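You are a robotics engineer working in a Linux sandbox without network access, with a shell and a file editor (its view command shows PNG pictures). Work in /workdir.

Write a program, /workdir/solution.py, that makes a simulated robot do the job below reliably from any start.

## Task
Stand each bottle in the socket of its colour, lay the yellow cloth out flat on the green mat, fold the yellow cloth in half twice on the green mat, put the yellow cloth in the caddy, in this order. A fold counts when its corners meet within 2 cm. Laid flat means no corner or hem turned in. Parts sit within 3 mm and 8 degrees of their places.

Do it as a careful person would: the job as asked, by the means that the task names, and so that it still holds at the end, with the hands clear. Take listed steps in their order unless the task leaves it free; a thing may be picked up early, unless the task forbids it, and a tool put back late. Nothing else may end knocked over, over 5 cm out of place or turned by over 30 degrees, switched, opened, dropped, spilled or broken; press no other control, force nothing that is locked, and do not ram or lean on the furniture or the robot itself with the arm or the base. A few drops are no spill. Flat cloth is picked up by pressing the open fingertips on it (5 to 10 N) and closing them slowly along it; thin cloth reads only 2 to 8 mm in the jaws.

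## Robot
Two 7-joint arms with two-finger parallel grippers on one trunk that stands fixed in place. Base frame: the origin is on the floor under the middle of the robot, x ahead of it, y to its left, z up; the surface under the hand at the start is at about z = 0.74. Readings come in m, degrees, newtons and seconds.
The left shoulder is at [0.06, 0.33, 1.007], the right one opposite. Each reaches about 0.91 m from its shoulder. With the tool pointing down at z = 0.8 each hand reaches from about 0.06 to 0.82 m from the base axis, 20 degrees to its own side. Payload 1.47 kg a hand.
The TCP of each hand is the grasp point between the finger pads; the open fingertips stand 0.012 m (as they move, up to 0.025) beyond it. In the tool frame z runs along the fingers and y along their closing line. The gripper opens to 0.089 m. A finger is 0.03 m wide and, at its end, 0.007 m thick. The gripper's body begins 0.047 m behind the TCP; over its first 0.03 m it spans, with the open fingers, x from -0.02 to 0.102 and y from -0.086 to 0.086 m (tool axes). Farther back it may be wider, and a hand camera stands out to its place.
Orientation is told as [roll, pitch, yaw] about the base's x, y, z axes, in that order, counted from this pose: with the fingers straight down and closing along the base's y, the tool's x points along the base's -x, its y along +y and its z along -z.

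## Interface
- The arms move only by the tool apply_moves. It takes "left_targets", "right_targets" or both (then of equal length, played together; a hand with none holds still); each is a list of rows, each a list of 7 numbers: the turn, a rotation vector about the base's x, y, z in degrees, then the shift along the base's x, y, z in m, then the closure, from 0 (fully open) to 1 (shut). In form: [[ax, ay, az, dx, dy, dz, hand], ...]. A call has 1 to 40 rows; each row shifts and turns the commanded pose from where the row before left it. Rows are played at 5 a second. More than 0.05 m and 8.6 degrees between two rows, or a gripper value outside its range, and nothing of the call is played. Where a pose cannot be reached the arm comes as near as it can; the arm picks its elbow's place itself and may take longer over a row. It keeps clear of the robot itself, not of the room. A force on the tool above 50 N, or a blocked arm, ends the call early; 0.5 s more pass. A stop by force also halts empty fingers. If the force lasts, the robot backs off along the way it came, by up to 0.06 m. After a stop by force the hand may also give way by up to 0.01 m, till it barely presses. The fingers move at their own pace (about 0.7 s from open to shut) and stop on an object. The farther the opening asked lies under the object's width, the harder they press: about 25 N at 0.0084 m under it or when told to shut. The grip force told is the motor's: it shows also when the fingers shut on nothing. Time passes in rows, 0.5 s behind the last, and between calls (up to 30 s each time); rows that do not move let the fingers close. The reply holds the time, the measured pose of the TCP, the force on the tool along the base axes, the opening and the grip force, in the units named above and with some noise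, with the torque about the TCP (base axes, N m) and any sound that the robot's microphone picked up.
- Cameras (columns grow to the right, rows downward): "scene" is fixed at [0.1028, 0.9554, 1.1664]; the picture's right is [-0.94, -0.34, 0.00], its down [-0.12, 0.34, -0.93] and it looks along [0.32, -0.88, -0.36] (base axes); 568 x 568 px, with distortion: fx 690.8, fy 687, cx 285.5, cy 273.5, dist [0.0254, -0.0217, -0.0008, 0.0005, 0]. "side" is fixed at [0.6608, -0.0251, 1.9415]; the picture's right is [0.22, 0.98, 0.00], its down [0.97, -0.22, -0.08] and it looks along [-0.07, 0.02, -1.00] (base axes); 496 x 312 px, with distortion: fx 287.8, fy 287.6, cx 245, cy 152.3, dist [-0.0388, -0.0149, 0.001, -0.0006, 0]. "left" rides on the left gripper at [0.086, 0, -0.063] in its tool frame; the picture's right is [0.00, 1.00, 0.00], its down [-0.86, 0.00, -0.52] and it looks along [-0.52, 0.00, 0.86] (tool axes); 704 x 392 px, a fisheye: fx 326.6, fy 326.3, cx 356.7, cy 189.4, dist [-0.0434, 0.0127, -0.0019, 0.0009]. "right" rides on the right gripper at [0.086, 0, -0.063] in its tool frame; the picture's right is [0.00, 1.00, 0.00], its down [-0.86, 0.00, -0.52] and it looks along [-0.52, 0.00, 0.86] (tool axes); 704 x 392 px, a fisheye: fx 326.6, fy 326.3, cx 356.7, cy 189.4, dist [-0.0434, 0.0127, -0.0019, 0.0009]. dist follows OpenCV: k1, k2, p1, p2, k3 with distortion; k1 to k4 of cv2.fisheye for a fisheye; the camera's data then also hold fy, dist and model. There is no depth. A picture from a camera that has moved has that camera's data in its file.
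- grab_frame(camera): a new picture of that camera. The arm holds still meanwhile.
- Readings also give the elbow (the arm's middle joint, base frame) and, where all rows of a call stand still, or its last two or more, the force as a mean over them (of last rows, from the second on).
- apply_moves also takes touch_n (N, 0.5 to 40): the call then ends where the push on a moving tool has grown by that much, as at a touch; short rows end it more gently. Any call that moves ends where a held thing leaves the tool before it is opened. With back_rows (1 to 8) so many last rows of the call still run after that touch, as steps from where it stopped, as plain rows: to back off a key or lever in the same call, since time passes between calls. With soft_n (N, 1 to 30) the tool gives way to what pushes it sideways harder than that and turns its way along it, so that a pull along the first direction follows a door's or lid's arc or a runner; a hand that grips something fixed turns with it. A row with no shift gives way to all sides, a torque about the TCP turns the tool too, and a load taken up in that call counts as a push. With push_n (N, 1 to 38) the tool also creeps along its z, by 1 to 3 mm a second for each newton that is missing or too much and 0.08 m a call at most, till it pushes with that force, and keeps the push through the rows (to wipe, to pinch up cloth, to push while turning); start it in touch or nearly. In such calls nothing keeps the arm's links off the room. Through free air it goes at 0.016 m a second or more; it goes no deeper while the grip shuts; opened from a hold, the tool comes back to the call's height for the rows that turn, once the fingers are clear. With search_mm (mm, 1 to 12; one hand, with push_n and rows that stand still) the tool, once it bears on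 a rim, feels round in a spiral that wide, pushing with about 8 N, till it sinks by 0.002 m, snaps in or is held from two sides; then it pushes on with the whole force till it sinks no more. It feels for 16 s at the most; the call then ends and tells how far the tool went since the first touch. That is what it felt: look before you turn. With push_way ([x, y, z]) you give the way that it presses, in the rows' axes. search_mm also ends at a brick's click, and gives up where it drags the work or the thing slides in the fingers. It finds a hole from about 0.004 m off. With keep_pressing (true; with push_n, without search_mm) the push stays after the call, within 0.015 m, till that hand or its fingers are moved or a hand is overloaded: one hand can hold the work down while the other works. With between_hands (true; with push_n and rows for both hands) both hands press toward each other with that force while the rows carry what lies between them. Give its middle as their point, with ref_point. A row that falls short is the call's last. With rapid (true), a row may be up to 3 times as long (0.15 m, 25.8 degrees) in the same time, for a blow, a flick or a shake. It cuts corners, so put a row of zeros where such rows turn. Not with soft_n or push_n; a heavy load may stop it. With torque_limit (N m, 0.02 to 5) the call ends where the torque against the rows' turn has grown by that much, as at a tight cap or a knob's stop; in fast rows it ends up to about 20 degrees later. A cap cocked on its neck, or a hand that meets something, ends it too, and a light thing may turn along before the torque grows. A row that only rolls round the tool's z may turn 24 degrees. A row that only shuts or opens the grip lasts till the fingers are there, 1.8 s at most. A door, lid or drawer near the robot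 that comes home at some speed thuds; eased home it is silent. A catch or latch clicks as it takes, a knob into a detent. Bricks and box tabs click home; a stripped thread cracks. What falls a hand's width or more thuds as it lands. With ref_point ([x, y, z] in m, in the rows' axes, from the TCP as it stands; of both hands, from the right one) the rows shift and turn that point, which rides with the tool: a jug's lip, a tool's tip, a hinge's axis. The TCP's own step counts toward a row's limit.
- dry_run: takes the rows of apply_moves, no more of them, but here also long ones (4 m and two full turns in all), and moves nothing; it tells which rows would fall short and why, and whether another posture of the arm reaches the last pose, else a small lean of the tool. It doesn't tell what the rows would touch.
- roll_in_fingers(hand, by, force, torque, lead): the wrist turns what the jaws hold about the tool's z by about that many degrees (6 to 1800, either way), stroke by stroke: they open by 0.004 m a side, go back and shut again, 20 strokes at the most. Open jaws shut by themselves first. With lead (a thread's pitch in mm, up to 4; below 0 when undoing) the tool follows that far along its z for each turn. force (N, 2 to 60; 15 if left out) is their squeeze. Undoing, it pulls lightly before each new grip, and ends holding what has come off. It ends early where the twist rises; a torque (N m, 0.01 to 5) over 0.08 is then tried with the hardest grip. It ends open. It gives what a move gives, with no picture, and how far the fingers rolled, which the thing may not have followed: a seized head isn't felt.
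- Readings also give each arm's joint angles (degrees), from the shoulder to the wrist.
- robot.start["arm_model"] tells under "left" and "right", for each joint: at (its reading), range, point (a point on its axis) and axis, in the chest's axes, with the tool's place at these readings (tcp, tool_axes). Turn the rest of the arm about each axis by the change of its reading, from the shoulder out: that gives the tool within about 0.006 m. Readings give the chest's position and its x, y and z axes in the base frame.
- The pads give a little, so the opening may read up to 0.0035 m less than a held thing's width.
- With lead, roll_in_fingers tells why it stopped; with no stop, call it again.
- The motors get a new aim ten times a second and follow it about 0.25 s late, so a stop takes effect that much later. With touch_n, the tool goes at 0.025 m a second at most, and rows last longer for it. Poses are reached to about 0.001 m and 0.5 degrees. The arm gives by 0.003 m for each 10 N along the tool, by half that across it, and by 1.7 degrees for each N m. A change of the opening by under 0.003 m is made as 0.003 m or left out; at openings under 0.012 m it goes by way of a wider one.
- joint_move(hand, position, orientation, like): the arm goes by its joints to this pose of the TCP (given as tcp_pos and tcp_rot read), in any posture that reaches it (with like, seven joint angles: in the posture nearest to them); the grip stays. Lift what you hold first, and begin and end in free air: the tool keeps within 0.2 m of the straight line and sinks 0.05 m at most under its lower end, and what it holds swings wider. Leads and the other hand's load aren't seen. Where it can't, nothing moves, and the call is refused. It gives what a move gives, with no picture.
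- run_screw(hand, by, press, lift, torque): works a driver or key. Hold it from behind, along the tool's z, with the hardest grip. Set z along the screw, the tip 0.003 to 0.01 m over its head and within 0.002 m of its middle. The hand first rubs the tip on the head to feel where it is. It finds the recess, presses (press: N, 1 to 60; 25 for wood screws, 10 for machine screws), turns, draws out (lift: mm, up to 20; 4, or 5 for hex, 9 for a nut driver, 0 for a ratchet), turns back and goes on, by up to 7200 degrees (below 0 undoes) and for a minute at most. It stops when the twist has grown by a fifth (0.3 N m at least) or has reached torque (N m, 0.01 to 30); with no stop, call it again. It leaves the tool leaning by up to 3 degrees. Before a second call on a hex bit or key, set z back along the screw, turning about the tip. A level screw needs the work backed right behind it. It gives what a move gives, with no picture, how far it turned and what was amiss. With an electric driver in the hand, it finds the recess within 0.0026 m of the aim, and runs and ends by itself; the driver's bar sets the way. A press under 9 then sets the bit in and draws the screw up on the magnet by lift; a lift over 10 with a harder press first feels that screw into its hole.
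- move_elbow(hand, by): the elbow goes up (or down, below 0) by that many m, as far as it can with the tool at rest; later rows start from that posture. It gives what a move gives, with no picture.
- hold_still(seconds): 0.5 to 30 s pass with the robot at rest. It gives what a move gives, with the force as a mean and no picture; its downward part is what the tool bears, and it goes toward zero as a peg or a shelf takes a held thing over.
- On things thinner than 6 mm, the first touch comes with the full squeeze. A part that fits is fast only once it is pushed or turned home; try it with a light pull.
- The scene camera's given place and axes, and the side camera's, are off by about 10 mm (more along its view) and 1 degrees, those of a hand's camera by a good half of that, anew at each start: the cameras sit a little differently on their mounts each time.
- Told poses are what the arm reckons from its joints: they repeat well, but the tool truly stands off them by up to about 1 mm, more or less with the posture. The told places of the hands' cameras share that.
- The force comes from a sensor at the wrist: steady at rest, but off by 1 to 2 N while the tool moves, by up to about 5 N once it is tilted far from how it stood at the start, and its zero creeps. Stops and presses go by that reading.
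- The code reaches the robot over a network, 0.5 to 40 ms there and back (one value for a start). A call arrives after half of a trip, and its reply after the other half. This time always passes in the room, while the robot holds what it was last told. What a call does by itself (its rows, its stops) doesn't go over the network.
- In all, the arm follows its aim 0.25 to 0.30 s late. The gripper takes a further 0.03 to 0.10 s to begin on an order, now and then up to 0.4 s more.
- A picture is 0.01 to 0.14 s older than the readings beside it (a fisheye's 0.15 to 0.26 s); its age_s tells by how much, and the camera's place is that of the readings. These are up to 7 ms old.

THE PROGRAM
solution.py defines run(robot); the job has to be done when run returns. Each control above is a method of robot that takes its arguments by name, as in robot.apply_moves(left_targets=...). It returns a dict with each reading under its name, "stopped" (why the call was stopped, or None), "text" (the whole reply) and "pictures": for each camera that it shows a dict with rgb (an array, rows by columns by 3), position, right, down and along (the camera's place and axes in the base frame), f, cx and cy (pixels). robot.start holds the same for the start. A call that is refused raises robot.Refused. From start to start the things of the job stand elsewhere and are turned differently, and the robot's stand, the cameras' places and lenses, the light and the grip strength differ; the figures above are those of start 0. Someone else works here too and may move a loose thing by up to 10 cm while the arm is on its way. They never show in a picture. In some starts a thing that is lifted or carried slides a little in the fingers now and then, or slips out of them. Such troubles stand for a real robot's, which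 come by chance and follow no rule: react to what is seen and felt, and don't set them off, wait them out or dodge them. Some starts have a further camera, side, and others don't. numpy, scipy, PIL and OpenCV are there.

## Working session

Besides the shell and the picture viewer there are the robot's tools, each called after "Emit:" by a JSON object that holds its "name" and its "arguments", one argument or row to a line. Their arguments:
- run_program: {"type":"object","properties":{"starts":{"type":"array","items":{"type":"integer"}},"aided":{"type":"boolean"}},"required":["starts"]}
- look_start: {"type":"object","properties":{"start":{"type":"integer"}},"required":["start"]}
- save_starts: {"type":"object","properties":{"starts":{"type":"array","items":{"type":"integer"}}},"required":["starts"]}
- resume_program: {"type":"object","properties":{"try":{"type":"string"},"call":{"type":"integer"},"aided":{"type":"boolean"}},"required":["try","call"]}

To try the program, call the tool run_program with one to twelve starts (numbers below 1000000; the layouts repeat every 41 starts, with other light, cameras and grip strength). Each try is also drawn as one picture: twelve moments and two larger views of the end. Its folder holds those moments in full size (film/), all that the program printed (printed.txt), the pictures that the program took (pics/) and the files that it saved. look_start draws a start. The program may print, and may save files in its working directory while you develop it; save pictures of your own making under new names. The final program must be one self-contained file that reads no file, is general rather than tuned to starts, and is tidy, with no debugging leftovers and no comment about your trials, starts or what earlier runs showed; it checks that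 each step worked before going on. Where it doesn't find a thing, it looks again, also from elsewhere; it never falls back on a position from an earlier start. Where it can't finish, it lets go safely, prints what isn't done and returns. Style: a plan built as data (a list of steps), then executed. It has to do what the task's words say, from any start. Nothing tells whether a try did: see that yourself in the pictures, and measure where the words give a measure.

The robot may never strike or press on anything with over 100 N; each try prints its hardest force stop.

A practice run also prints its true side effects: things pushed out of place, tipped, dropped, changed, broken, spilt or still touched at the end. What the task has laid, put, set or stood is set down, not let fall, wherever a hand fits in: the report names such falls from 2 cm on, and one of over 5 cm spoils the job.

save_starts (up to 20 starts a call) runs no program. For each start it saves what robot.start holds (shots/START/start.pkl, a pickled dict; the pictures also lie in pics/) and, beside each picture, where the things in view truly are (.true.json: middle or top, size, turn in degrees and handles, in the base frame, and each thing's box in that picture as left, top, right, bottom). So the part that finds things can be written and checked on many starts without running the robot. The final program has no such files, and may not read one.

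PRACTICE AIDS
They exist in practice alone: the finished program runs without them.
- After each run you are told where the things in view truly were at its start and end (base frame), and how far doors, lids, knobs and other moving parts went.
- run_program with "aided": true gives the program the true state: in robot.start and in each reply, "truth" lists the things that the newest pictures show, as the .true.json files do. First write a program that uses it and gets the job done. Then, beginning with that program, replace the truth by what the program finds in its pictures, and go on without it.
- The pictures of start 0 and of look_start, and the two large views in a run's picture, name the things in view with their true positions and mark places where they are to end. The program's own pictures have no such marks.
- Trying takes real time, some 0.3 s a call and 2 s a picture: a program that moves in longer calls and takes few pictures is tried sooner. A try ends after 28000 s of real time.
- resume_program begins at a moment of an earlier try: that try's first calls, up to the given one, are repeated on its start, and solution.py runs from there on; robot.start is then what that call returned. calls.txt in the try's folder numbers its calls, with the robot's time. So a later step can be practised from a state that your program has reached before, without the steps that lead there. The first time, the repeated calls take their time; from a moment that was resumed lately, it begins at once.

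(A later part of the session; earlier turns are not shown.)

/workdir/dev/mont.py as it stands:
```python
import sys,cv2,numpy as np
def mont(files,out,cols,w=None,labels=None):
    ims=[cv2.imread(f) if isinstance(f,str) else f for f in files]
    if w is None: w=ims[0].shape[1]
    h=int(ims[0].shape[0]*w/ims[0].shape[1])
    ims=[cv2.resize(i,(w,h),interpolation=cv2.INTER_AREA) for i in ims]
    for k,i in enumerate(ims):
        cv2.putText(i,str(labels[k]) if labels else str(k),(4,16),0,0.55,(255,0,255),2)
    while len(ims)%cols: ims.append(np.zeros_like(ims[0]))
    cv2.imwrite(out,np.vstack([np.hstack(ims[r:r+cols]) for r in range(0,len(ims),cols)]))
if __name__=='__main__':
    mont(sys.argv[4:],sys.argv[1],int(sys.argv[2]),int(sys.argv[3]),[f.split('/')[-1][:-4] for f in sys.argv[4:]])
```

```bash
cd /workdir/dev; cat src/50_spread.py; cat dbg.py rep.py lim.py res.py x16.py
```

```text
# ---------------------------------------------------------------- handling the cloth

CORNER_GAP, CORNER_DEPTH = 0.045, 0.016
HANG = 0.35                                 # fingertips that high hold a hem with the cloth clear of the table


def obstacles(job):
    """Points on the bottles, along the caddy's rim and on the jersey."""
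    corners = caddy_corners(job.caddy)
    rim = np.vstack([np.linspace(a, b, 25) for a, b in zip(corners, np.roll(corners, -1, axis=0))])
    return np.vstack([bottle_points(job.bottles), at(rim, RIM), at(rim, RIM / 2), at(job.cloth.jersey, 0.008)])


def lane(job):
    """The y of the middle of the strip of the mat that the cloth is worked on."""
    left, right = job.mat[1][1], caddy_corners(job.caddy)[:, 1].max()
    return max(left - 0.03 - CLOTH / 2, right + 0.06 + CLOTH / 2)


def pinch_pose(hand, xy, yaw, gap, points):
    """The pose of the open fingertips on the table round xy that leans least, or None."""
    for lean in sorted(range(-36, 37, 4), key=abs):
        pose = Pose(at(xy + heading(yaw) * np.clip(lean / 15, -1, 1) * 0.008, 0.015 * abs(np.sin(np.radians(lean)))),
                    yaw, lean * heading(yaw), gap)
        if slack(hand, pose) > 0.002 and yaw_fits(hand, pose) and clearance(pose, points) > 0.004:
            return pose
    return None


def touch_down(job, poses, force):
    job.arms.go({h: p.shifted(0.003 * UP) for h, p in poses.items()}, step=0.004, touch_n=3)
    job.arms.play({h: [[0] * 6 + [p.gap]] * 3 for h, p in poses.items()}, push_n=force, push_way=[0, 0, -1])


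def press(job, poses, force, onward=()):
    """Sets the fingertips on the cloth with that force, the elbows placed for the stations that follow."""
    arms = job.arms
    if None in poses.values():
        raise Trouble("the hands can't get at the cloth")
    arms.travel({h: above(h, p) for h, p in poses.items()})
    for hand, pose in poses.items():
        arms.tuck(hand, [pose, *(station[hand] for station in onward)])
    arms.go({h: [p.shifted(0.05 * UP), p.shifted(0.014 * UP)] for h, p in poses.items()})
    touch_down(job, poses, force)


def pinch(job, poses, onward=(), toward=np.zeros(2)):
    """Presses the open fingertips on the cloth and closes them slowly along it; the one toward that way stays put."""
    press(job, poses, 7.5, onward)
    gaps = (*np.arange(max(p.gap for p in poses.values()) - 0.004, 0.011, -0.004), 0.0)
    rows = [[0, 0, 0, *(toward * (0.002 if gap else 0.004)), 0, gap] for gap in gaps]
    job.arms.play({h: rows for h in poses}, push_n=7.5, push_way=[0, 0, -1])
    if not all(job.arms.holds(h) for h in poses):
        raise Trouble("the fingers missed the cloth")


def carry(job, stations, **options):
    """Takes the hands that hold the cloth through these stations."""
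    hands = list(stations[0])
    job.arms.go({h: [reachable(h, replace(s[h], gap=0.0)) for s in stations] for h in hands}, **options)
    if job.arms.lost or not all(job.arms.holds(h) for h in hands):
        raise Trouble("the cloth slipped from the fingers")


def drape(job, hand):
    """Lifts the cloth clear with one hand and lays it down lengthwise in the lane."""
    pose, near, y = job.arms.pose(hand), job.mat[0][0], lane(job) - 0.08 * (hand == "right")
    tips = (at(pose.tip, max(pose.tip[2] - TABLE, 0.3)), at((near + 0.06, y), 0.47), at((near + 0.09, y), 0.34),
            at((near + 0.3, y + 0.02), 0.025))
    job.aim, job.laid_by = vec(near + 0.17, y), []
    carry(job, [{hand: Pose(tip, pose.yaw)} for tip in tips], step=0.03)
    job.arms.set_gap([hand], 0.03, rest=1)


# ---------------------------------------------------------------- spreading the cloth

@dataclass
class Grasp:
    """Both hands' poses at two corners of the cloth, and their yaws once it hangs between them."""
    poses: dict
    yaws: dict
    corners: tuple
    worth: float


def corner_poses(hand, corner, turn, points):
    """Ways to pinch a corner that is then to be turned by about so much: (cost, pose, yaw at the end)."""
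    for end in (90.0 * SIDE[hand], 270.0 * SIDE[hand]):
        for skew in (0, -15, 15, -30, 30):
            centre = corner.place + CORNER_DEPTH * corner.inward
            pose = pinch_pose(hand, centre, end - turn + skew, CORNER_GAP, points)
            if pose:
                yield abs(skew) / 60 + (norm(pose.lean) / 36) ** 2 + 0.3 * (abs(end) > 180), pose, end


def plan_grasp(job, cloth):
    """The most promising two corners that the hands can pinch, or None. A hem that is turned in stays so unless a long side is taken."""
    points, corners = obstacles(job), [c for c in cloth.corners() if c.promise > -1]
    turned_in = cloth.area > 0.72 * CLOTH ** 2 and cloth.sides() @ (-1, -1, 1, 1) > 0.036
    shunned, options = across(cloth.length_way()) * turned_in, []
    for first, second in permutations(corners, 2):
        held = [any(norm(corner.place - xy) < 0.07 for xy in job.laid_by) for corner in (first, second)]
        worth = first.promise + second.promise + cloth.hem_promise(first, second) - 4 * all(held)
        worth -= 4 * abs(unit(second.place - first.place) @ shunned)
        options += [(worth, first, second, 1), (worth - 1.0, second, first, -1)]
    best = None
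    for worth, right, left, face in sorted(options, key=lambda o: -o[0]):
        swing = wrap(90 - bearing(left.place - right.place))
        if abs(swing) > 115 or (best and worth < best.worth):
            continue
        ways = []
        for hand, corner in zip(HANDS, (left, right)):
            turn = swing + wrap(90 + 90 * face - bearing(corner.inward) - swing, -45 * face * SIDE[hand])
            ways.append(list(corner_poses(hand, corner, turn, points)))
        for (a, p, p_end), (b, q, q_end) in sorted(((x, y) for x in ways[0] for y in ways[1]), key=lambda w: w[0][0] + w[1][0]):
            if min(clearance(p, gripper_points(q)), clearance(q, gripper_points(p))) > 0.02:
                value = worth - a - b - (swing / 115) ** 2
                if not best or value > best.worth:
                    best = Grasp({"left": p, "right": q}, {"left": p_end, "right": q_end}, (left, right), value)
                break
    return best


def between_hands(yaws, x, y, span, height, turn=0, roll=0, lean=0):
    """Poses for the hands that hold a hem across the table: turned outward, leaning inward and back."""
    return {h: reachable(h, Pose(at((x, y + SIDE[h] * span / 2), height), yaws[h] + SIDE[h] * turn,
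                                 vec(-lean, -SIDE[h] * roll), 0.0)) for h in HANDS}


def spread(job, grasp):
    """Lifts the cloth by two corners, draws it taut, and pulls it onto the table over the front edge."""
    arms, near, y = job.arms, job.mat[0][0], lane(job)
    pinch(job, grasp.poses, [between_hands(grasp.yaws, 0.40, y, span, HANG, roll=28) for span in (0.2, 0.38)])
    hem = grasp.poses["left"].tip - grasp.poses["right"].tip
    eased = {h: arms.pose(h).shifted(-0.015 * SIDE[h] * unit(hem)) for h in HANDS}
    carry(job, [{h: p.shifted(lift * UP) for h, p in eased.items()} for lift in (0.02, 0.08)], step=0.03)
    span = np.clip(norm(hem) - 0.04, 0.19, 0.3)
    carry(job, [between_hands(grasp.yaws, 0.40, y, span, HANG, roll=28)])
    carry(job, [between_hands(grasp.yaws, 0.40, y, 0.44, HANG, roll=28)], step=0.003, touch_n=2)
    span = norm(arms.pose("left").tip - arms.pose("right").tip) - 0.008
    y += max(span - CLOTH, 0) / 3
    depth = CLOTH + 0.042 if span < CLOTH + 0.02 else 0.8 * CLOTH
    job.aim = vec(near + depth - CLOTH / 2, y)
    stations = [(-0.05, HANG - 0.03, 0, 28, 0), (-0.05, min(depth, CLOTH) - 0.10, 0, 28, 0), (0.07, 0.11, 20, 20, 5),
                (depth - 0.10, 0.06, 40, 10, -5), (depth - 0.02, 0.03, 45, 0, -25), (depth - 0.03, 0.014, 45, 0, -30)]
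    carry(job, [between_hands(grasp.yaws, near + x, y, span, *rest) for x, *rest in stations], step=0.03)
    job.laid_by = [arms.pose(h).tip[:2] for h in HANDS]
    arms.set_gap(HANDS, 0.04, rest=1)
    arms.go({h: reachable(h, arms.pose(h).shifted(0.06 * UP)) for h in HANDS}, step=0.02)


def shake_out(job, corners, depth, gap):
    """Lifts the cloth by the first of these corners that a hand gets at, else by its middle, and lays it down anew."""
    points = obstacles(job)
    spots = [(c.place + depth * c.inward, bearing(c.inward)) for c in corners]
    spots += [(job.cloth.middle, way) for way in (0, 45, 90, 135)]
    poses = ((hand, pinch_pose(hand, xy, wrap(way + 90 + flip, 180 * SIDE[hand]), gap, points))
             for xy, way in spots for hand in HANDS for flip in (0, 180))
    hand, pose = next(((h, p) for h, p in poses if p), ("left", None))
    job.rest(OTHER[hand])
    pinch(job, {hand: pose})
    drape(job, hand)


def unfold(job):
    """Takes the top layer alone, by a narrow pinch at the loose corner, so that the folds fall open."""
    job.folded, job.spreads = False, []
    shake_out(job, sorted(job.cloth.corners(), key=lambda c: c.place[0]), 0.028, 0.03)


def draw_back(job, length):
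    """Presses on the two near corners and draws the cloth toward the robot, so that the far ones trail out flat."""
    cloth, box = job.cloth, job.cloth.box()
    left, right = sorted(box[np.argsort(box[:, 0])[:2]], key=lambda corner: -corner[1])
    way = across(unit(left - right))
    poses = {h: reachable(h, Pose(at(corner + 0.035 * unit(cloth.middle - corner)), bearing(way * -1) + 90 * SIDE[h], gap=0.0))
             for h, corner in zip(HANDS, (left, right))}
    press(job, poses, 3)
    job.arms.play({h: [[0, 0, 0, *(way * length / 8), 0, 0]] * 8 for h in HANDS}, push_n=3, push_way=[0, 0, -1])


def iron(job, corner, flaw):
    """Holds the cloth down with one fingertip while the other one, as the hand opens, strokes a corner out."""
    arms, inward, points = job.arms, unit(job.cloth.middle - corner), obstacles(job)
    stroke = min(2 * flaw + 0.028, 0.072)
    holding, yaws = corner + (stroke + 0.014) * inward, bearing(inward) + np.arange(-630, 631, 180)
    ends = ((hand, pinch_pose(hand, holding - (0.012 + stroke) / 2 * inward, yaw, 0.012 + stroke, points))
            for hand in HANDS for yaw in sorted(yaws, key=lambda y: abs(y - arms.pose(hand).yaw)))
    hand, end = next(((h, p) for h, p in ends if p), ("left", None))
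    job.rest(OTHER[hand])
    job.rise(hand, height=HOVER)
    press(job, {hand: end and end.shifted(np.append(stroke / 2 * inward, 0), gap=0.012)}, 6)
    rows = [[0, 0, 0, *(-0.002 * inward), 0, gap] for gap in np.arange(0.016, end.gap + 0.001, 0.004)]
    arms.play({hand: rows}, push_n=6, push_way=[0, 0, -1])


def flatten(job):
    """Does what brings the cloth nearer to lying flat."""
    cloth = job.cloth
    if job.folded and cloth.area < 0.7 * CLOTH ** 2:
        return unfold(job)
    if cloth.fits(CLOTH, CLOTH, 0.025, 0.02, 0.045) and job.touch_ups < 3:
        job.touch_ups += 1
        flawed = [(corner, flaw) for corner, flaw in cloth.corner_flaws() if flaw > 0.007]
        room = min(cloth.box()[:, 0].min() - job.mat[0][0] - 0.015, 0.045)
        if room > 0.012 and job.touch_ups == 1:
            draw_back(job, room)
        else:
            for corner, flaw in flawed:
                iron(job, corner, flaw)
        return
    if cloth.area > 0.93 * CLOTH ** 2:
        job.laid_by = []
    job.touch_ups = job.pulls = 0
    job.spreads.append(cloth.area)
    stuck = len(job.spreads) > 3 and max(job.spreads[-3:]) < min(job.spreads[-4] + 0.03 * CLOTH ** 2, 0.93 * CLOTH ** 2)
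    grasp = None if stuck else plan_grasp(job, cloth)
    if grasp:
        spread(job, grasp)
    else:
        corners = sorted(cloth.corners(), key=lambda c: -c.promise)
        job.spreads += [0.0] * 3
        shake_out(job, corners[len(job.spreads) % max(len(corners), 1):], CORNER_DEPTH, CORNER_GAP)


def on_mat(job):
    box = job.cloth.box()
    return ((box > job.mat[0] - 0.008) & (box < job.mat[1] + 0.008)).all()


def lies_flat(job):
    """The more has been tried, the less is asked of the corners' tips."""
    flaw = 0.008 + 0.001 * job.touch_ups + min(0.001 * len(job.spreads), 0.005)
    return on_mat(job) and job.cloth.fits(CLOTH, CLOTH, 0.010, 0.014, flaw)


def skew(cloth):
    """The ends of the shorter diagonal of the cloth's box, the left one first, and by how much it is shorter."""
    box = cloth.box()
    short, long = sorted((box[[k, k + 2]] for k in (0, 1)), key=lambda ends: norm(ends[0] - ends[1]))
    return short[np.argsort(-short[:, 1])], norm(long[0] - long[1]) - norm(short[0] - short[1])


def pull_square(job):
    """Presses on both ends of the shorter diagonal and draws them apart."""
    (ends, lack), points = skew(job.cloth), obstacles(job)
    way, poses = unit(ends[0] - ends[1]), {}
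    for hand, end in zip(HANDS, ends):
        xy = end - 0.05 * SIDE[hand] * way
        options = (pinch_pose(hand, xy, easy_yaw(hand, xy) + turn, 0.0, points) for turn in (0, 30, -30, 60, -60))
        poses[hand] = next(filter(None, options), None)
    job.pulls += 1
    press(job, poses, 4)
    stroke = (0.7 * lack + 0.009) / 2
    job.arms.play({h: [[0, 0, 0, *(SIDE[h] * way * stroke / 6), 0, 0]] * 6 for h in HANDS}, push_n=4, push_way=[0, 0, -1])


def lies_square(job):
    return lies_flat(job) and skew(job.cloth)[1] < 0.005 + 0.002 * job.pulls


# ---- development logging (not part of the final program)
import time as _time, pickle as _pickle
_play, _look = Arms.play, Arms.look
_T0 = _time.time()
def _log_play(self, rows, **options):
    t = _time.time(); guess = {}
    for h, r in rows.items():
        q = self.angles(h); tcp, ax = self.chain[h].solve(q)[:2]
        for row in r:
            tcp = tcp + row[3:6]; ax = Rotation.from_rotvec(row[:3], degrees=True).as_matrix() @ ax; q = self.chain[h].track(q, tcp, ax)
        guess[h] = self.chain[h].solve(q)[3][1][1:].round(2)
    try:
        _play(self, rows, **options)
    finally:
        L = self.reply
        x = [l[:100] for l in L['text'].split('\n') if not any(l.startswith(k) for k in ('time_s', 'left_', 'right_', 'chest', 'stops so', 'hardest press', 'left joints allow', 'right joints allow')) and 'as was asked' not in l]
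        if VERBOSE or x:
            print('   . n%d t%.1f r%.0f' % (len(next(iter(rows.values()))), L['time_s'], _time.time() - t),
                  *['%s%s y%.0f l%s F%s g%.1f b%s p%s' % (h[0], self.pose(h).tip.round(4).tolist(), self.pose(h).yaw, self.pose(h).lean.round().tolist(), L[h + '_force'], L[h + '_finger_gap'] * 1000, self.chain[h].solve(self.angles(h))[3][1][1:].round(2), guess[h]) for h in rows],
                  'TOUCH' if self.touched else '', *x)
def _log_look(self, hand):
    r = self.robot.grab_frame(camera=hand)
    self.truth = r.get('truth')
    self.count = getattr(self, 'count', 0) + 1
    if hand not in self.gains: self.gains[hand] = white_balance(r['pictures'][hand]['rgb'])
    v = View(r['pictures'][hand], self.mount[hand], self.gains[hand]); v.truth = self.truth; v.number = self.count
    if SAVE:
        _pickle.dump(dict(picture=r['pictures'][hand], hand=hand, mount=self.mount[hand].copy(), gains=self.gains[hand], truth=self.truth, t=self.reply['time_s'],
                          state={k: x for k, x in self.reply.items() if k not in ('pictures', 'truth')}), open('v%03d.pkl' % self.count, 'wb'))
    return v
_tuck = Arms.tuck
def _log_tuck(self, hand, way):
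    q = self.angles(hand); t = _time.time(); t0 = self.reply['time_s']
    n = _tuck(self, hand, way)
    if VERBOSE and self.reply['time_s'] != t0:
        print('   . tuck', hand, q.round().tolist(), self.angles(hand).round().tolist(), self.chain[hand].solve(self.angles(hand))[3].round(2).tolist(), 't%.1f r%.0f' % (self.reply['time_s'], _time.time() - t), self.reply['stopped'] or '')
    return n
Arms.tuck = _log_tuck
Arms.play, Arms.look = _log_play, _log_look
VERBOSE, SAVE = True, True
def true_thing(truth, name):
    if isinstance(truth, dict): truth = truth.get('things', truth)
    return next((t for t in truth or [] if t['name'] == name), None)
def spy(arms, cam='scene'):
    r = arms.robot.grab_frame(camera=cam)
    c = true_thing(r.get('truth'), 'yellow cloth')
    if c: print('   CLOTH', c['own_corners'], c['lies_open'], c['top_z'])
    return c

import sys as _sys
class _Quiet:
    """sends everything to log.txt; only lines that start with # are printed"""
    def __init__(self): self.f = open('log.txt', 'w'); self.out = _sys.stdout; self.line = ''
    def write(self, s):
        self.f.write(s); self.f.flush(); self.line += s
        while '\n' in self.line:
            l, self.line = self.line.split('\n', 1)
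            if l.startswith(('#', 'Not done')): self.out.write(l + '\n'); self.out.flush()
    def flush(self): pass
_sys.stdout = _Quiet()
np.set_printoptions(suppress=True, precision=4, linewidth=200)
def revive(robot, run):
    """a Job with the mounts and caddy of an earlier run"""
    import glob, re
    job = Job(robot)
    for f in sorted(glob.glob('/workdir/runs/%s/v*.pkl' % run))[8:]:
        d = _pickle.load(open(f, 'rb')); job.arms.mount[d['hand']][:] = d['mount']; job.arms.gains[d['hand']] = d.get('gains', np.ones(3))
    return job
def which(robot, runs):
    """the earlier run that this resumed one continues"""
    import os
    s = os.getcwd().split('start')[-1]
    return next(r for r in runs if r.endswith('start' + s))
# ---- reports for development
import os as _os
START=int(_os.getcwd().split('start')[-1]); VAR=START//41
NAMES={'blue':'bike wash bottle','green':'wet lube bottle','orange':'chain cleaner bottle','white':'dry lube bottle','purple':'frame polish bottle','red':'tyre sealant bottle'}
_lac=Job.look_at_cloth; LAST=['start']
def _rep(job):
    n0=getattr(job.arms,'count',0)
    _lac(job); c=job.cloth; t=true_thing(job.arms.truth,'yellow cloth')
    o='# look %d%s %s A%.2f'%(job.arms.count,'+'*((job.arms.count-n0)//2-1),LAST[0],c.area/CLOTH**2)
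    if c.area>0.9*CLOTH**2 or LAST[0][:4] in('fold','stow','put_','turn','even'): o+=' box %s f%d s%d'%(' '.join('%d'%round(x*1000) for x in c.sides()),round(c.flaw()*1000),round(skew(c)[1]*1000))
    if LAST[0]=='turn_strip': o+=' ax%d r%d'%(Strip(c.box()).axis,1000*Strip(c.box()).room(job))
    if t:
        k=np.array(t['own_corners']); P=[(i,j) for i in range(4) for j in range(i)]
        d=np.sort([norm(k[i]-k[j]) for i,j in P]); e=np.sort([norm((k[i]-k[j])[:2]) for i,j in P]); I=lambda v:' '.join('%d'%round(x*1000) for x in v)
        o+=' |%.2f z %s'%(t['lies_open'],I(k[:,2]-0.74))
        if LAST[0] in('fold_first','turn_strip') or (LAST[0]=='fold_second' and c.area>0.45*CLOTH**2): o+=' d %s xy %s'%(I(d[:2]),I(e[:2]))
        elif LAST[0] in('fold_second','stow','put_caddy_back','even_out'): o+=' D%s '%I(d[-1:])+' '.join('%d,%d'%tuple(np.round(1000*q)) for q in turned(k[:,:2]-k[:,:2].mean(0),18))
        elif t['lies_open']>0.9: o+=' d %s'%I(d[[0,1,4,5]])
    print(o+' t%d'%job.arms.reply['time_s'])
Job.look_at_cloth=_rep
def _named(f):
    def g(job,*a):
        LAST[0]=f.__name__; print('==',f.__name__,'call?',job.arms.reply['time_s'])
        try: return f(job,*a)
        except Trouble as e: print('# TROUBLE',f.__name__,str(e)[:70],'t%d'%job.arms.reply['time_s']); raise
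    g.__name__=f.__name__; return g
_spread=spread
def spread(job,g):
    LAST[0]='spread'; t=true_thing(job.arms.truth,'yellow cloth')
    if t:
        k=np.array(t['own_corners'])[:,:2]; LAST[0]+='(%s)'%','.join('%d'%np.argmin(norm(k-c.place))+('' if norm(k-c.place).min()<0.012 else '?') for c in g.corners)
    _spread(job,g)
unfold=_named(unfold); draw_back=_named(draw_back); iron=_named(iron); shake_out=_named(shake_out)
_survey=survey
def survey(job):
    try: _survey(job)
    except Trouble as e: print('# TROUBLE survey',e,[b.name for b in job.bottles]); raise
_fit_caddy=fit_caddy
def fit_caddy(v,*a):
    r=_fit_caddy(v,*a); print('   caddy',r,len(v)); return r
_follow=Arms.follow
def _fol(self,paths,rest=0,**o):
    _follow(self,paths,rest,**o)
    if 'push_n' in o and all(p[-1].gap==0 for p in paths.values()): print('# pinched',*['%.1f'%(1000*self.gap(h)) for h in paths],'from %.0f'%(1000*[*paths.values()][0][0].gap))
Arms.follow=_fol
def replan(): 
    global PLAN
    PLAN=tuple(replace(s,do=_named(globals()[s.do.__name__]),done=globals()[s.done.__name__]) for s in PLAN)
_run=run
def run(robot):
    replan(); _run(robot); print('# real %.0f'%(_time.time()-_T0))
_ys=yellow_share
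def yellow_share(view,xy,r):
    v=_ys(view,xy,r); t=true_thing(view.truth,'yellow cloth'); o=''
    if t:
        k=np.array(t['own_corners']); k=k[np.argsort(norm(k[:,:2]-xy))[:2]]; o=' '.join('%d'%(1000*(z-0.74)) for z in k[:,2])
    print('# lifted share %.2f z %s'%(v,o)); return v
_lo=look_over
def look_over(job,f): return _lo(job,f) and job.arms.reply['time_s']<LIMIT
LIMIT=800
PLAN=tuple(replace(s,tries=n) for s,n in zip(PLAN,(12,3,10,4,2,5,3,2,2,1)))
def bottles_stand(job): return True
def resumed(robot, run):
    """a Job as the run had it"""
    import glob
    job=revive(robot,run); job.arms.truth=None
    ds=[_pickle.load(open(f,'rb')) for f in sorted(glob.glob('/workdir/runs/%s/v*.pkl'%run))[:8]]
    views=[View(d['picture'],job.arms.mount[d['hand']],d.get('gains',1)) for d in ds]
    job.caddy=job.home=fit_caddy(views,spot_caddy(views[:2]))[0]; job.mat=find_mat(views[:2]); job.bottles=find_bottles(views[2:],job.caddy[:2],0.3)
    job.aim=vec(job.mat[0][0]+0.13,lane(job))
    return job
def snap(job):
    r=job.arms.robot.grab_frame(camera='scene'); c=true_thing(r.get('truth'),'yellow cloth')
    if c: print('# ',(np.array(c['own_corners'])-job.arms.pose('left').tip).round(3).tolist())
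RUN=int(_os.getcwd().split('/')[-1].split('_')[0]) if _os.getcwd().split('/')[-1][0].isdigit() else 0
def final(job): 
    k=np.array(true_thing(job.arms.truth,'yellow cloth')['own_corners']); print('# ',(1000*(k-(0,0,.74))).round().tolist(),'D%d'%(1000*norm(k[:,None]-k).max()))
def saved_look(job,run,a):
    ds=[_pickle.load(open('/workdir/runs/%s/v%03d.pkl'%(run,k),'rb')) for k in (a,a+1)]
    job.cloth=Cloth([View(d['picture'],d['mount'],d.get('gains',1)) for d in ds],job.mat); job.aim=job.cloth.middle
def stroke(job,corner,way,gap,pitch,force,bite=0.0):
    arms=job.arms
    xy=corner-bite*way-0.02*across(way)
    shut=Pose(at(xy,0.003),bearing(way)+270,pitch*way,0.0)
    path=[shut.shifted(np.append(-g/2*way,0),gap=g) for g in np.arange(gap,0.0115,-0.004)]
    press(job,{'left':path[0]},force); arms.look('left'); snap(job,'down'); print('# M',arms.reply['left_moment'],arms.reply['left_force'])
    arms.follow({'left':path},push_n=force,push_way=[0,0,-1],rest=1); arms.look('left'); snap(job,'shut'); print('# M',arms.reply['left_moment'],arms.reply['left_force'])
    arms.go({'left':arms.pose('left').shifted(0.04*UP)},step=0.01); arms.look('left'); snap(job,'up')
def go(robot):
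    job=resumed(robot,'045_start44'); saved_look(job,'123_start44',8); LAST[0]='even_out'
    job.rest('right')
    way=heading(-21.); stroke(job,vec(0.622,0.345),way,0.028,-3,5,0.008)
    stroke(job,vec(0.622,0.345),way,0.032,-3,5,0.008)
def run(robot):
    try: go(robot)
    except Trouble as e: print('# TROUBLE',e, open('log.txt').read().split('\n')[-2][-150:])
```

```bash
cd /workdir; ls dev | tr '\n' ' '; echo; ls runs | awk -F_ '{print $1}' | uniq -c | awk '{printf "%s:%s ",$2,$1}'; echo; ls runs/126_start138 | head -20; ls *.md dev/*.md dev/*.txt 2>/dev/null
```

```text
a1.py a2.py a3.py a4.py a5.py a6.py a7.py a8.py a9.py b1.py b2.py b3.py b4.py b5.py b6.py b7.py b8.py b9.py base.py both.py c1.py c2.py c3.py c4.py c5.py cl.py close.py dbg.py geo.py hands.py hands2.py hands3.py hands4.py kin.py last.sh lim.py m1.png m2.png mk.sh mock.py mont.py o1.py o2.py o3.py o4.py o5.py o6.py o7.py off.py old_60_scoop.py rect.py rep.py res.py s1.py sc.py scn.py seq.py smoke.py smoke2.py snap.py sol.py src src_v1 src_v2 src_v3 src_v4 summ.py t1.py t10.py t11.py t12.py t13.py t14.py t15.py t16.py t17.py t18.py t19.py t2.py t20.py t21.py t22.py t23.py t24.py t3.py t4.py t5.py t6.py t7.py t8.py t9.py top.py u1.py u2.py u3.py u4.py u5.py u6.py u7.py u8.py u9.py v1.py v2.py v3.py v4.py v5.py v6.py v7.py w1.py w2.py w3.py w4.py w5.py w6.py x1.py x10.py x11.py x12.py x13.py x14.py x15.py x16.py x2.py x3.py x4.py x5.py x6.py x7.py x8.py x9.py y1.py y2.py y3.py 
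004:1 005:1 006:1 007:1 008:1 009:1 010:1 011:1 012:1 013:1 014:1 015:1 016:1 017:1 018:1 019:1 020:1 021:1 022:1 023:1 024:1 025:1 026:1 027:1 028:1 029:1 030:1 031:6 032:5 033:8 034:1 035:6 036:6 037:6 038:12 039:5 040:6 041:2 042:8 043:9 044:9 045:12 046:1 047:1 048:1 049:1 050:1 051:1 052:1 053:1 054:1 055:12 056:1 057:1 058:1 059:1 060:1 061:1 062:1 063:1 064:12 065:1 066:1 067:1 068:1 069:1 070:1 071:1 072:1 073:1 074:1 075:1 076:1 077:1 078:1 079:1 080:1 081:1 082:1 083:1 084:1 085:1 086:1 087:1 088:1 089:1 090:1 091:1 092:1 093:1 094:1 095:1 096:1 097:1 098:1 099:1 100:1 101:1 102:1 103:1 104:1 105:1 106:1 107:1 108:1 109:1 110:1 111:1 112:1 113:1 114:1 115:1 116:1 117:1 118:1 119:1 120:1 121:1 122:1 123:1 124:1 125:1 126:12 
calls.txt
film
film.png
log.txt
pics
printed.txt
solution.py
v001.pkl
v002.pkl
v003.pkl
v004.pkl
v005.pkl
v006.pkl
v007.pkl
v008.pkl
v009.pkl
v010.pkl
v011.pkl
v012.pkl
v013.pkl
```

```bash
cd /workdir; for d in runs/*; do if grep -qE "stow" $d/printed.txt 2>/dev/null; then grep -E "look.*stow" -B1 $d/printed.txt | grep -v '^--' | cut -c1-130 | sed "s|^|$(basename $d) |"; fi; done | head -90
```

```text
055_start101 # look 68 put_caddy_back A0.26 box 155 157 162 162 f11 |0.27 z 22 1 1 12 d 28 xy 19 t660
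055_start101 # look 70 stow A0.29 box 109 179 193 241 f39 |0.26 z 10 5 5 1 d 136 xy 136 t697
055_start107 # look 42 fold_second A0.26 box 157 157 159 160 f7 |0.26 z 16 1 3 5 d 16 xy 9 t553
055_start107 # look 44 stow A0.26 box 114 146 198 256 f45 |0.25 z 26 19 5 15 d 145 xy 145 t587
055_start109 # look 70 put_caddy_back A0.26 box 154 160 162 163 f13 |0.26 z 9 12 1 1 d 107 xy 107 t631
055_start109 # look 72 stow A0.28 box 157 162 164 165 f12 |0.26 z 5 5 18 31 d 59 xy 53 t662
055_start114 # look 38 put_caddy_back A0.24 box 146 154 161 162 f13 |0.25 z 3 1 1 4 d 147 xy 147 t438
055_start114 # look 40 stow A0.26 box 80 152 220 225 f63 |0.26 z 5 11 5 5 d 133 xy 133 t474
055_start115 # look 40 put_caddy_back A0.27 box 156 157 163 167 f12 |0.27 z 1 15 6 9 d 17 xy 15 t494
055_start115 # look 42 stow A0.30 box 123 147 219 247 f40 |0.31 z 5 5 9 3 d 128 xy 128 t525
055_start117 # TROUBLE stow the cloth slipped from the fingers t517
055_start117 # look 42 stow A0.28 box 157 159 165 166 f10 |0.28 z 9 7 2 1 d 16 xy 16 t523
055_start119 # TROUBLE stow the cloth slipped from the fingers t661
055_start119 # look 53 stow A0.28 box 140 160 181 214 f40 |0.28 z 14 5 1 31 d 125 xy 124 t668
056_start44 #  open g72.9 -47,6,7 79,45,6 71,21,6 -62,-5,6 D149
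056_start44 # look 6 stow A0.31 box 98 160 237 243 f28 |0.32 z 6 1 1 6 d 149 xy 149 t241
057_start83 #  open g72.5 -30,24,6 42,82,4 7,-37,4 -41,16,3 D124
057_start83 # look 6 stow A0.26 box 140 155 163 184 f22 |0.26 z 3 2 5 1 d 128 xy 128 t246
058_start83 #  laid g0.8 -162,-12,-16 -132,-11,-19 -143,-71,-19 -148,-68,-18 D62
058_start83 # look 4 stow A0.23 box 131 145 164 175 f18 |0.24 z 4 1 1 3 d 62 xy 62 t231
059_start83 #  laid g4.0 -185,20,-9 -185,41,-16 -200,13,-19 -198,-6,-11 D49
059_start83 # look 4 stow A0.29 box 152 154 176 186 f18 |0.29 z 11 5 1 9 d 48 xy 48 t243
060_start83 #  laid g4.0 -182,53,-9 -179,45,-18 -186,35,-20 -186,40,-14 D21
060_start83 # look 4 stow A0.27 box 155 158 168 169 f12 |0.28 z 12 3 1 7 d 21 xy 18 t235
061_start83 #  laid g3.5 -196,45,-10 -190,44,-18 -203,27,-20 -202,27,-14 D21
061_start83 # look 4 stow A0.27 box 152 157 161 175 f11 |0.27 z 11 3 1 7 d 22 xy 21 t237
064_start122 # look 42 fold_second A0.27 box 155 156 166 169 f12 |0.27 z 4 1 7 1 d 21 xy 21 t540
064_start122 # look 46 stow A0.28 box 151 165 167 171 f19 |0.27 z 8 6 14 6 d 29 xy 29 t585
064_start123 # look 46 put_caddy_back A0.28 box 158 158 165 169 f10 |0.27 z 1 21 19 2 d 24 xy 16 t567
064_start123 # look 50 stow A0.30 box 165 168 173 176 f21 |0.28 z 5 25 21 13 d 57 xy 56 t612
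064_start127 # look 34 fold_second A0.27 box 153 160 164 167 f13 |0.27 z 15 1 2 12 d 24 xy 20 t409
064_start127 # look 38 stow A0.25 box 152 153 154 191 f35 |0.24 z 5 5 5 17 d 102 xy 101 t454
065_start83 #  laid g7.5 1,18,18 52,79,-17 -5,-11,-1 -4,0,3 D107
065_start83 # look 5 stow A0.26 box 128 175 183 185 f38 |0.26 z 20 3 1 1 d 118 xy 118 t239
065_start83 #  laid g2.0 -17,-6,24 157,4,-18 69,1,-20 -14,-10,-3 D179
065_start83 # look 8 stow A0.31 box 95 186 190 265 f22 |0.31 z 21 3 1 3 d 186 xy 185 t274
066_start83 #  laid g4.5 -5,13,31 -2,-8,-1 -4,-13,6 -3,-2,4 D38
066_start83 # look 5 stow A0.27 box 156 161 165 167 f12 |0.27 z 20 1 9 8 d 29 xy 22 t240
066_start83 #  laid g4.5 -2,17,25 -1,-2,-4 -3,-9,3 -1,2,-1 D34
066_start83 # look 8 stow A0.28 box 157 160 165 169 f13 |0.27 z 30 1 15 11 d 34 xy 24 t270
075_start44   File "solution.py", line 1777, in run
075_start44     fold_second(job); job.look_at_cloth(); LAST[0]='stow'
076_start44   File "solution.py", line 1777, in run
076_start44     fold_second(job); job.look_at_cloth(); LAST[0]='stow'
077_start44 #  carried g3.7 -66,20,15 -64,13,-9 -61,19,-10 -99,-180,-5 D203
077_start44 # look 6 stow A0.26 box 114 138 178 217 f18 |0.26 z 5 2 1 10 d 209 xy 209 t207
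077_start44 #  carried g4.1 -54,17,30 -49,17,13 -46,16,10 -45,-193,7 D211
077_start44 # look 8 stow A0.24 box 136 144 147 233 f38 |0.24 z 14 12 11 20 d 225 xy 225 t240
077_start44 #  carried g5.2 -30,-50,23 -33,-34,25 -41,-19,23 -75,42,-11 D107
077_start44 # look 10 stow A0.20 box 115 136 159 170 f40 |0.21 z 1 4 5 1 d 109 xy 109 t274
126_start133 # pinched 6.5 from 50
126_start133 # look 57 stow A0.27 box 141 159 169 189 f20 s13 |0.26 z 5 5 5 5 D98 11,8 11,17 12,31 -34,-55 t646
126_start138 # pinched 5.2 from 50
126_start138 # look 51 stow A0.28 box 155 156 170 176 f15 s24 |0.26 z 7 5 5 5 D105 13,52 -14,-49 -27,-14 28,11 t649
```

```bash
cd /workdir; sed -n '/^def stow(/,/^def stowed/p' runs/055_start107/solution.py; for r in 056_start44 057_start83 058_start83 059_start83 060_start83 062* 063*; do echo "== $r"; cat runs/$r/printed.txt | cut -c1-120 | head -12; done; grep -n "grab_frame" runs/126_start138/calls.txt | sed -n '44,50p'
```

```text
def stow(job):
    arms, hand = job.arms, "left"
    poses = plan_entry(job, hand)
    scoop(job)
    job.aim = job.caddy[:2]
    carry(job, [{hand: p} for p in (above(hand, arms.pose(hand), 0.30), above(hand, poses[0], 0.30), poses[0])], step=0.03)
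    carry(job, [{hand: p} for p in poses[1:]], step=0.015)
    arms.set_gap([hand], 0.02, rest=1)
    arms.go({hand: [replace(above(hand, poses[-1], h), gap=0.02) for h in (0.06, 0.2)]}, step=0.015)


def stowed(job):
== 056_start44
# look 2 start A0.53 |0.53 z 8 9 9 1 t146
#  pinch g5.9 -109,-153,7 -112,146,7 -113,152,7 -111,-144,0 D305
#  top g3.7 -28,39,-195 0,33,-195 -5,23,-201 -27,21,-194 D29
#  low g3.7 -19,41,-196 5,34,-194 4,24,-201 -18,21,-195 D29
#  laid g3.7 -187,34,-8 -188,27,-19 -191,18,-19 -188,15,-7 D19
#  top g3.7 -36,38,-191 -17,39,-196 -17,28,-202 -31,19,-195 D24
#  low g3.7 -50,34,-137 -22,37,-139 -16,27,-139 -35,14,-136 D34
#  laid g3.7 -182,22,1 -190,30,-14 -190,21,-14 -185,6,1 D28
# look 4 fold_second A0.27 box 152 156 168 171 f13 |0.28 z 20 5 5 21 d 29 xy 25 t201
#  pinch g6.7 -13,1,-2 -28,8,-3 -26,0,-3 -25,-9,-1 D17
#  hang g3.7 -8,3,-19 -31,18,-214 -23,8,-222 -22,-8,-32 D203
#  down g3.7 -10,2,-18 79,43,-19 70,19,-19 -28,-7,-19 D118
== 057_start83
# look 2 start A0.53 |0.50 z 8 8 9 1 t151
#  pinch g6.7 -112,-155,6 -107,147,6 -108,151,7 -112,-150,-1 D306
#  top g4.0 -41,30,-196 -14,11,-194 -12,2,-200 -34,16,-197 D40
#  low g4.0 -30,34,-198 -2,20,-193 -4,9,-200 -27,19,-199 D36
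#  laid g3.5 -194,33,-8 -189,27,-20 -194,20,-20 -197,27,-14 D17
#  top g3.5 -35,35,-195 -16,15,-198 -16,5,-202 -31,15,-201 D36
#  low g3.5 -31,36,-197 -16,14,-199 -17,4,-203 -29,15,-202 D35
#  laid g3.5 -194,37,-8 -192,21,-19 -195,16,-19 -197,27,-15 D23
# look 4 fold_second A0.27 box 156 157 165 172 f12 |0.28 z 12 1 1 5 d 24 xy 21 t202
#  pinch g6.5 -17,11,-2 -16,-3,-5 -19,-9,-4 -22,3,-3 D20
#  hang g4.0 -14,9,-12 -63,51,-207 -25,-36,-33 -23,-7,-21 D205
#  down g4.0 -14,8,-11 22,84,-17 -14,-47,-19 -25,-6,-17 D135
== 058_start83
# look 2 start A0.28 |0.28 z 12 1 1 5 t205
#  before g35.5 -176,-26,-6 -175,-42,-17 -178,-47,-17 -180,-36,-13 D23
#  under g35.5 -156,-5,-5 -154,-21,-16 -157,-26,-16 -160,-15,-12 D23
#  shut g1.5 -160,-7,1 -165,-28,-10 -168,-32,-10 -170,-21,-6 D28
#  hang g1.3 -32,59,-147 15,69,-173 -56,9,-188 -59,14,-188 D94
#  brush g1.3 -95,19,-130 -63,44,-134 -43,18,-134 -48,21,-133 D52
#  laid g0.8 -162,-12,-16 -132,-11,-19 -143,-71,-19 -148,-68,-18 D62
# look 4 stow A0.23 box 131 145 164 175 f18 |0.24 z 4 1 1 3 d 62 xy 62 t231
== 059_start83
# look 2 start A0.28 |0.28 z 12 1 1 5 t205
# V 2 [0.5742 0.3481] [0.5686 0.3488]
#  before g59.5 -210,35,15 -209,19,4 -212,14,4 -214,25,8 D23
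#  under g11.2 -212,32,12 -210,17,1 -213,12,1 -215,23,5 D22
#  shut g4.0 -211,29,13 -209,14,1 -212,9,1 -215,20,4 D23
#  hang g4.0 -63,15,-159 -27,23,-183 -49,2,-181 -66,-7,-174 D50
#  brush g4.0 -48,8,-157 -24,25,-174 -50,1,-174 -58,-15,-171 D52
#  laid g4.0 -185,20,-9 -185,41,-16 -200,13,-19 -198,-6,-11 D49
# look 4 stow A0.29 box 152 154 176 186 f18 |0.29 z 11 5 1 9 d 48 xy 48 t243
== 060_start83
# look 2 start A0.28 |0.28 z 12 1 1 5 t205
# V 0 [0.5744 0.3481] [0.5688 0.3488]
#  before g35.2 -217,35,-5 -216,19,-16 -219,14,-16 -221,25,-12 D23
#  under g35.2 -183,32,-3 -181,16,-14 -184,11,-14 -186,22,-10 D23
#  shut g4.0 -189,33,1 -188,17,-10 -191,12,-10 -193,23,-6 D23
#  hang g4.0 -20,37,-192 -9,28,-194 -13,17,-198 -21,24,-195 D22
#  brush g4.0 -45,38,-174 -28,29,-174 -42,18,-174 -46,24,-173 D20
#  laid g4.0 -182,53,-9 -179,45,-18 -186,35,-20 -186,40,-14 D21
# look 4 stow A0.27 box 155 158 168 169 f12 |0.28 z 12 3 1 7 d 21 xy 18 t235
== 062*
# look 2 start A0.53 |0.50 z 8 8 9 1 t151
#  carried g4.5 -48,-27,-193 -16,-5,-188 1,-6,-195 -29,-25,-196 D53
#  mid g4.5 -56,-69,-163 -25,-28,-163 2,-33,-163 -36,-70,-163 D68
#  carried g4.5 -56,-186,-16 -28,-172,-17 6,-188,-19 -34,-193,-19 D62
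# look 4 fold_second A0.30 box 153 161 187 190 f21 |0.29 z 4 3 1 1 d 62 xy 62 t188
# False
#  carried g3.5 -32,-17,-187 -21,4,-181 -1,-3,-186 -19,-17,-188 D34
== 063*
# look 2 start A0.53 |0.53 z 8 9 9 1 t146
#  carried g6.3 -23,-45,-199 -26,-11,-198 -13,-16,-205 -22,-40,-197 D34
#  mid g6.3 -33,-95,-164 -42,-47,-164 -27,-73,-164 -31,-80,-164 D48
#  carried g5.9 -42,-195,-9 -52,-173,-20 -32,-193,-20 -39,-193,-14 D28
# look 4 fold_second A0.24 box 145 155 157 160 f15 |0.25 z 11 1 1 6 d 28 xy 28 t182
# False
#  carried g4.4 -19,-15,-186 -23,1,-184 -5,0,-191 -13,-15,-185 D21
304:304 571.1 s grab_frame
305:305 571.1 s grab_frame
324:324 604.2 s grab_frame
325:325 604.3 s grab_frame
328:328 611.6 s grab_frame
330:330 614.6 s grab_frame
346:346 649.2 s grab_frame
```

```bash
cd /workdir; cat runs/126_start138/printed.txt | tail -18; cat runs/126_start133/printed.txt | tail -14;  cat runs/126_start143/printed.txt | tail -12; cat dev/rect.py dev/seq.py dev/hands4.py dev/snap.py
```

```text
# look 47 even_out A0.27 box 157 158 161 162 f9 s6 |0.26 z 10 1 5 9 D14 1,6 -4,1 -3,-1 6,-6 t604
# pinched 5.2 from 50
# look 51 stow A0.28 box 155 156 170 176 f15 s24 |0.26 z 7 5 5 5 D105 13,52 -14,-49 -27,-14 28,11 t649
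# look 53 shake_out A0.24 |0.25 z 1 1 1 1 t684
# TROUBLE flatten the cloth slipped from the fingers t706
# look 55 spread(0,1?) A0.16 |0.17 z 3 11 1 1 t728
# TROUBLE flatten the cloth slipped from the fingers t754
# look 57 spread(0?,2?) A0.21 |0.22 z 21 8 1 1 t777
# look 59 shake_out A0.24 |0.24 z 1 20 59 1 t804
Not done: lay the cloth out flat
Not done: pull the cloth square
Not done: fold the cloth in half
Not done: turn the folded strip
Not done: fold the cloth in half again
Not done: even out the corners
Not done: put the caddy back in its place
Not done: put the cloth in the caddy
# real 1592
# look 57 stow A0.27 box 141 159 169 189 f20 s13 |0.26 z 5 5 5 5 D98 11,8 11,17 12,31 -34,-55 t646
# look 61 make_room A0.28 |0.26 z 5 5 5 5 t678
# look 63 shake_out A0.29 |0.30 z 1 1 1 30 t711
# look 65 spread(2?,3?) A0.65 |0.63 z 1 1 1 21 t754
# look 67 spread(3,0) A1.01 box 307 308 312 318 f7 s4 |0.97 z 12 1 1 1 d 296 307 433 435 t804
Not done: lay the cloth out flat
Not done: pull the cloth square
Not done: fold the cloth in half
Not done: turn the folded strip
Not done: fold the cloth in half again
Not done: even out the corners
Not done: put the caddy back in its place
Not done: put the cloth in the caddy
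# real 1408
# look 65 shake_out A0.29 |0.30 z 6 7 1 1 t799
# TROUBLE flatten the cloth slipped from the fingers t820
# look 67 spread(2?,3?) A0.23 |0.24 z 8 2 1 1 t837
Not done: lay the cloth out flat
Not done: pull the cloth square
Not done: fold the cloth in half
Not done: turn the folded strip
Not done: fold the cloth in half again
Not done: even out the corners
Not done: put the caddy back in its place
Not done: put the cloth in the caddy
# real 1591
# rect.py run a b ... : rectified top views of saved looks round the true cloth, true corners marked
import sys,pickle; exec(open('/workdir/dev/sol.py').read())
from mont import mont
def rect(run,k,half=0.11,cell=0.0005,mid=None,h=0.003):
    d=pickle.load(open('/workdir/runs/%s/v%03d.pkl'%(run,k),'rb')); v=View(d['picture'],d['mount'],d.get('gains',1))
    t=d['truth']; t=t.get('things',t) if isinstance(t,dict) else t
    c=next((x for x in t or [] if x['name']=='yellow cloth'),None); K=np.array(c['own_corners']) if c else None
    if mid is None: mid=np.array(c['centre'])[:2] if c else v.place[:2]
    g=Grid(mid-half,mid+half,cell); im=sample(v.rgb,v.project(at(g.xy,h))).clip(0,255).astype(np.uint8)[::-1,::-1,::-1].copy()
    if c is not None:
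        for i,p in enumerate(K):
            q=np.array(g.shape)-1-g.index(v.hit(v.project(p),h)); cv2.circle(im,(int(q[1]),int(q[0])),2,(0,0,255),-1); cv2.putText(im,str(i),(int(q[1])+3,int(q[0])),0,0.35,(255,255,255))
    return im
if __name__=='__main__':
    half=float(sys.argv[1]); ims=[]; L=[]
    for a in sys.argv[3:]:
        r,ks=a.split(':'); import glob; r=glob.glob('/workdir/runs/%s*'%r)[0].split('/')[-1]
        for k in ks.split(','): ims.append(rect(r,int(k),half,half/150)); L.append('%s %s'%(r[4:],k))
    mont(ims,'/workdir/dev/m1.png',int(sys.argv[2]),labels=L)
import glob,cv2,sys,numpy as np
from mont import mont
# seq.py cols runs...: all hand pictures in order, cut round the fingers
ims=[]
for r in sys.argv[2:]:
    r,_,sl=r.partition(':'); fs=[f for f in sorted(glob.glob('/workdir/runs/%s*/pics/*.png'%r),key=lambda f:int(f.split('/')[-1].split('_')[0])) if 'left' in f or 'right' in f]
    if sl: fs=eval('fs[%s]'%sl)
    ims+=[cv2.resize(cv2.imread(f)[110:390,197:517],None,fx=1.15,fy=1.15,interpolation=cv2.INTER_CUBIC) for f in fs]
mont([np.uint8(255*(i/255.)**0.75) for i in ims],'m1.png',int(sys.argv[1]))
import glob,cv2,sys,numpy as np
from mont import mont
# hands4.py hand first last cols runs...
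hand,a,b,cols=sys.argv[1],int(sys.argv[2]),int(sys.argv[3]),int(sys.argv[4]); ims=[]
for r in sys.argv[5:]:
    fs=sorted(glob.glob('/workdir/runs/%s*/pics/*%s.png'%(r,hand)))
    ims+=[cv2.resize(cv2.imread(f)[175:355,257:457],None,fx=1.7,fy=1.7,interpolation=cv2.INTER_CUBIC) for f in fs[a:b or None]]
mont([np.uint8(255*(i/255.)**0.7) for i in ims],'m1.png',cols)
def corners_now(job):
    r=job.arms.robot.grab_frame(camera='scene'); c=true_thing(r.get('truth'),'yellow cloth')
    return None if not c else np.array(c['own_corners'])
def snap(job,tag,hand='left'):
    k=corners_now(job); p=job.arms.pose(hand)
    if k is not None: print('# ',tag,'g%.1f'%(job.arms.gap(hand)*1000),*[','.join('%d'%round(1000*x) for x in c-p.tip) for c in k],'D%d'%(1000*norm(k[:,None]-k).max()))
```

```bash
cd /workdir/dev; python3 rect.py 0.12 4 126_start138:46,47,48,49 126_start133:48,49 126_start143:54,55; cat old_60_scoop.py | sed -n '/^def scoop/,/^def stow/p' | head -60; sed -n '/^def scoop/,/^def stowed/p' ../runs/060_start83/solution.py | head -50; grep -n grab_frame ../runs/126_start133/calls.txt | sed -n '48,55p';  grep -n grab_frame ../runs/126_start143/calls.txt | sed -n '54,56p'
```

```text
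def scoop(job, edge, inward, thickness, yaw, onward):
    """Holds the layers down with one fingertip of the left hand while the other one, sliding on the mat, rucks up their edge."""
    arms, aside = job.arms, abs((job.cloth.outline - edge) @ across(inward))
    edge = edge + inward * ((job.cloth.outline[aside < 0.02] - edge) @ inward).min()
    path = [Pose(at(edge + (BITE - gap / 2) * inward, thickness / 2), yaw, inward * np.degrees(thickness / max(gap + 0.007, 0.017)), gap)
            for gap in (*np.arange(BITE + BEYOND, 0.011, -0.004), 0.0)]
    job.rest("right")
    press(job, {"left": path[0]}, 10, onward)
    arms.follow({"left": path}, push_n=10, push_way=[0, 0, -1])
    if arms.gap("left") < 0.0015:
        arms.follow({"left": path[::-1]}, push_n=10, push_way=[0, 0, -1])
        raise Trouble("the fingers missed some of the layers")


def swing(fold, way, length, yaw, lean, floor=0.0):
    """The left hand's stations from upright over a fold, down along that way, to where a flap of that length lies flat."""
    stations = []
    for angle, share in ((90, 0.0), (70, 0.33), (45, 0.7), (25, 1.0), (12, 1.0)):
        along, height = length * heading(angle) * (0.485 + 0.5 / heading(angle).sum())
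        stations.append(Pose(at(fold + along * way, floor + height + 0.002), yaw, -share * lean * way))
    return [{"left": pose} for pose in (*stations, Pose(at(fold + length * way, floor + 0.011), yaw, -lean * way))]


def fold_second(job):
    """Scoops up the strip's right end by its middle and lays it on the left end."""
    right, left = midline(job.cloth)
    middle, way, length = (left + right) / 2, unit(left - right), norm(left - right) / 2 - BITE
    yaw = bearing(way) + 90
    stations = swing(middle, -way, length, yaw, 20)[-3:0:-1] + swing(middle, way, length, yaw, 45)
    scoop(job, right, way, TWO_LAYERS, yaw, stations)
    job.aim, job.fold_way = (middle + left) / 2, way
    carry(job, stations, step=0.015)
    leave_fold(job, ["left"], 0.024, 0.045)


def folded_once(job):
    return on_mat(job) and job.cloth.fits(CLOTH / 2, CLOTH, 0.012, np.array([0.012, 0.012, 0.018, 0.018]), 0.012)


def folded_twice(job):
    return on_mat(job) and job.cloth.fits(CLOTH / 2, CLOTH / 2, 0.012, 0.016, 0.014)


# ---------------------------------------------------------------- into the caddy

def stow(job):
def scoop(job):
    """Slides the lower finger under the last fold, shuts the upper one on it and lifts."""
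    arms, hand, box = job.arms, "left", job.cloth.box()
    middles = (box + np.roll(box, 1, axis=0)) / 2
    k = np.argmax(middles @ heading(DIAGONAL))
    out = unit(across(box[k - 1] - box[k]))
    hold = Pose(vec(0, 0, 0), bearing(out) + 90, -40 * out)
    rising = hold.axes[:, 1] * np.sign(hold.axes[2, 1])

    def lower_finger(beyond, height, gap):
        return reachable(hand, replace(hold, tip=at(middles[k] + beyond * out, height) + rising * gap / 2, gap=gap))

    job.rest("right")
    arms.travel({hand: [above(hand, lower_finger(0.025, 0, 0.035)), lower_finger(0.025, 0.03, 0.035), lower_finger(0.018, 0.007, 0.035)]})
    arms.go({hand: lower_finger(-0.018, 0.005, 0.035)}, step=0.008)
    arms.go({hand: replace(lower_finger(-0.024, 0.009, 0.004), gap=0.0)}, step=0.004)
    carry(job, [{hand: replace(hold, tip=at(middles[k] - back * out, height), lean=-lean * out)}
                for back, height, lean in ((0.05, 0.06, 25), (0.10, 0.19, 0))], step=0.02)


def plan_entry(job, hand):
    """The way of the hand that sweeps the hanging cloth into the tray over a free wall."""
    points, options = bottle_points(job.bottles), []
    for wall in FREE_WALLS:
        edge, way = in_caddy(job.caddy, wall), -turned(unit(wall), job.caddy[2])
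        depth = norm(wall) + 0.058
        for yaw in bearing(way) + 90 + np.arange(-720, 721, 180):
            for lean in (20, 10, 0, -10, -20):
                stations = ((-0.025, 0.155, 0), (0.02, 0.125, 10), (0.09, 0.065, 20), (depth - 0.025, 0.035, (20 + lean) / 2), (depth, 0.024, lean))
                poses = [reachable(hand, Pose(at(edge + d * way, height), yaw, -tilt * way, 0.0)) for d, height, tilt in stations]
                room = min(clearance(replace(p, gap=0.02), points) for p in poses)
                if room > 0.006 and all(yaw_fits(hand, p) for p in poses):
                    cost = (0.01 * norm(poses[-1].lean + 20 * way) + 0.001 * abs(yaw - 90) - 10 * min(room, 0.015)
                            - 10 * norm(wall) - min(p.tip[1] for p in poses))
                    options.append((cost, poses))
    if not options:
        raise Trouble("the hand can't get into the tray")
    return min(options, key=lambda o: o[0])[1]


def stow(job):
    arms, hand = job.arms, "left"
    poses = plan_entry(job, hand)
    scoop(job)
    job.aim = job.caddy[:2]
    carry(job, [{hand: p} for p in (above(hand, arms.pose(hand), 0.30), above(hand, poses[0], 0.30), poses[0])], step=0.03)
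    carry(job, [{hand: p} for p in poses[1:]], step=0.015)
    arms.set_gap([hand], 0.02, rest=1)
    arms.go({hand: [replace(above(hand, poses[-1], h), gap=0.02) for h in (0.06, 0.2)]}, step=0.015)

305:305 577.4 s grab_frame
306:306 577.4 s grab_frame
317:317 598.6 s grab_frame
320:320 602.7 s grab_frame
322:322 607.1 s grab_frame
323:323 607.1 s grab_frame
326:326 614.1 s grab_frame
328:328 617.1 s grab_frame
355:355 704.9 s grab_frame
356:356 704.9 s grab_frame
366:366 725.7 s grab_frame
```

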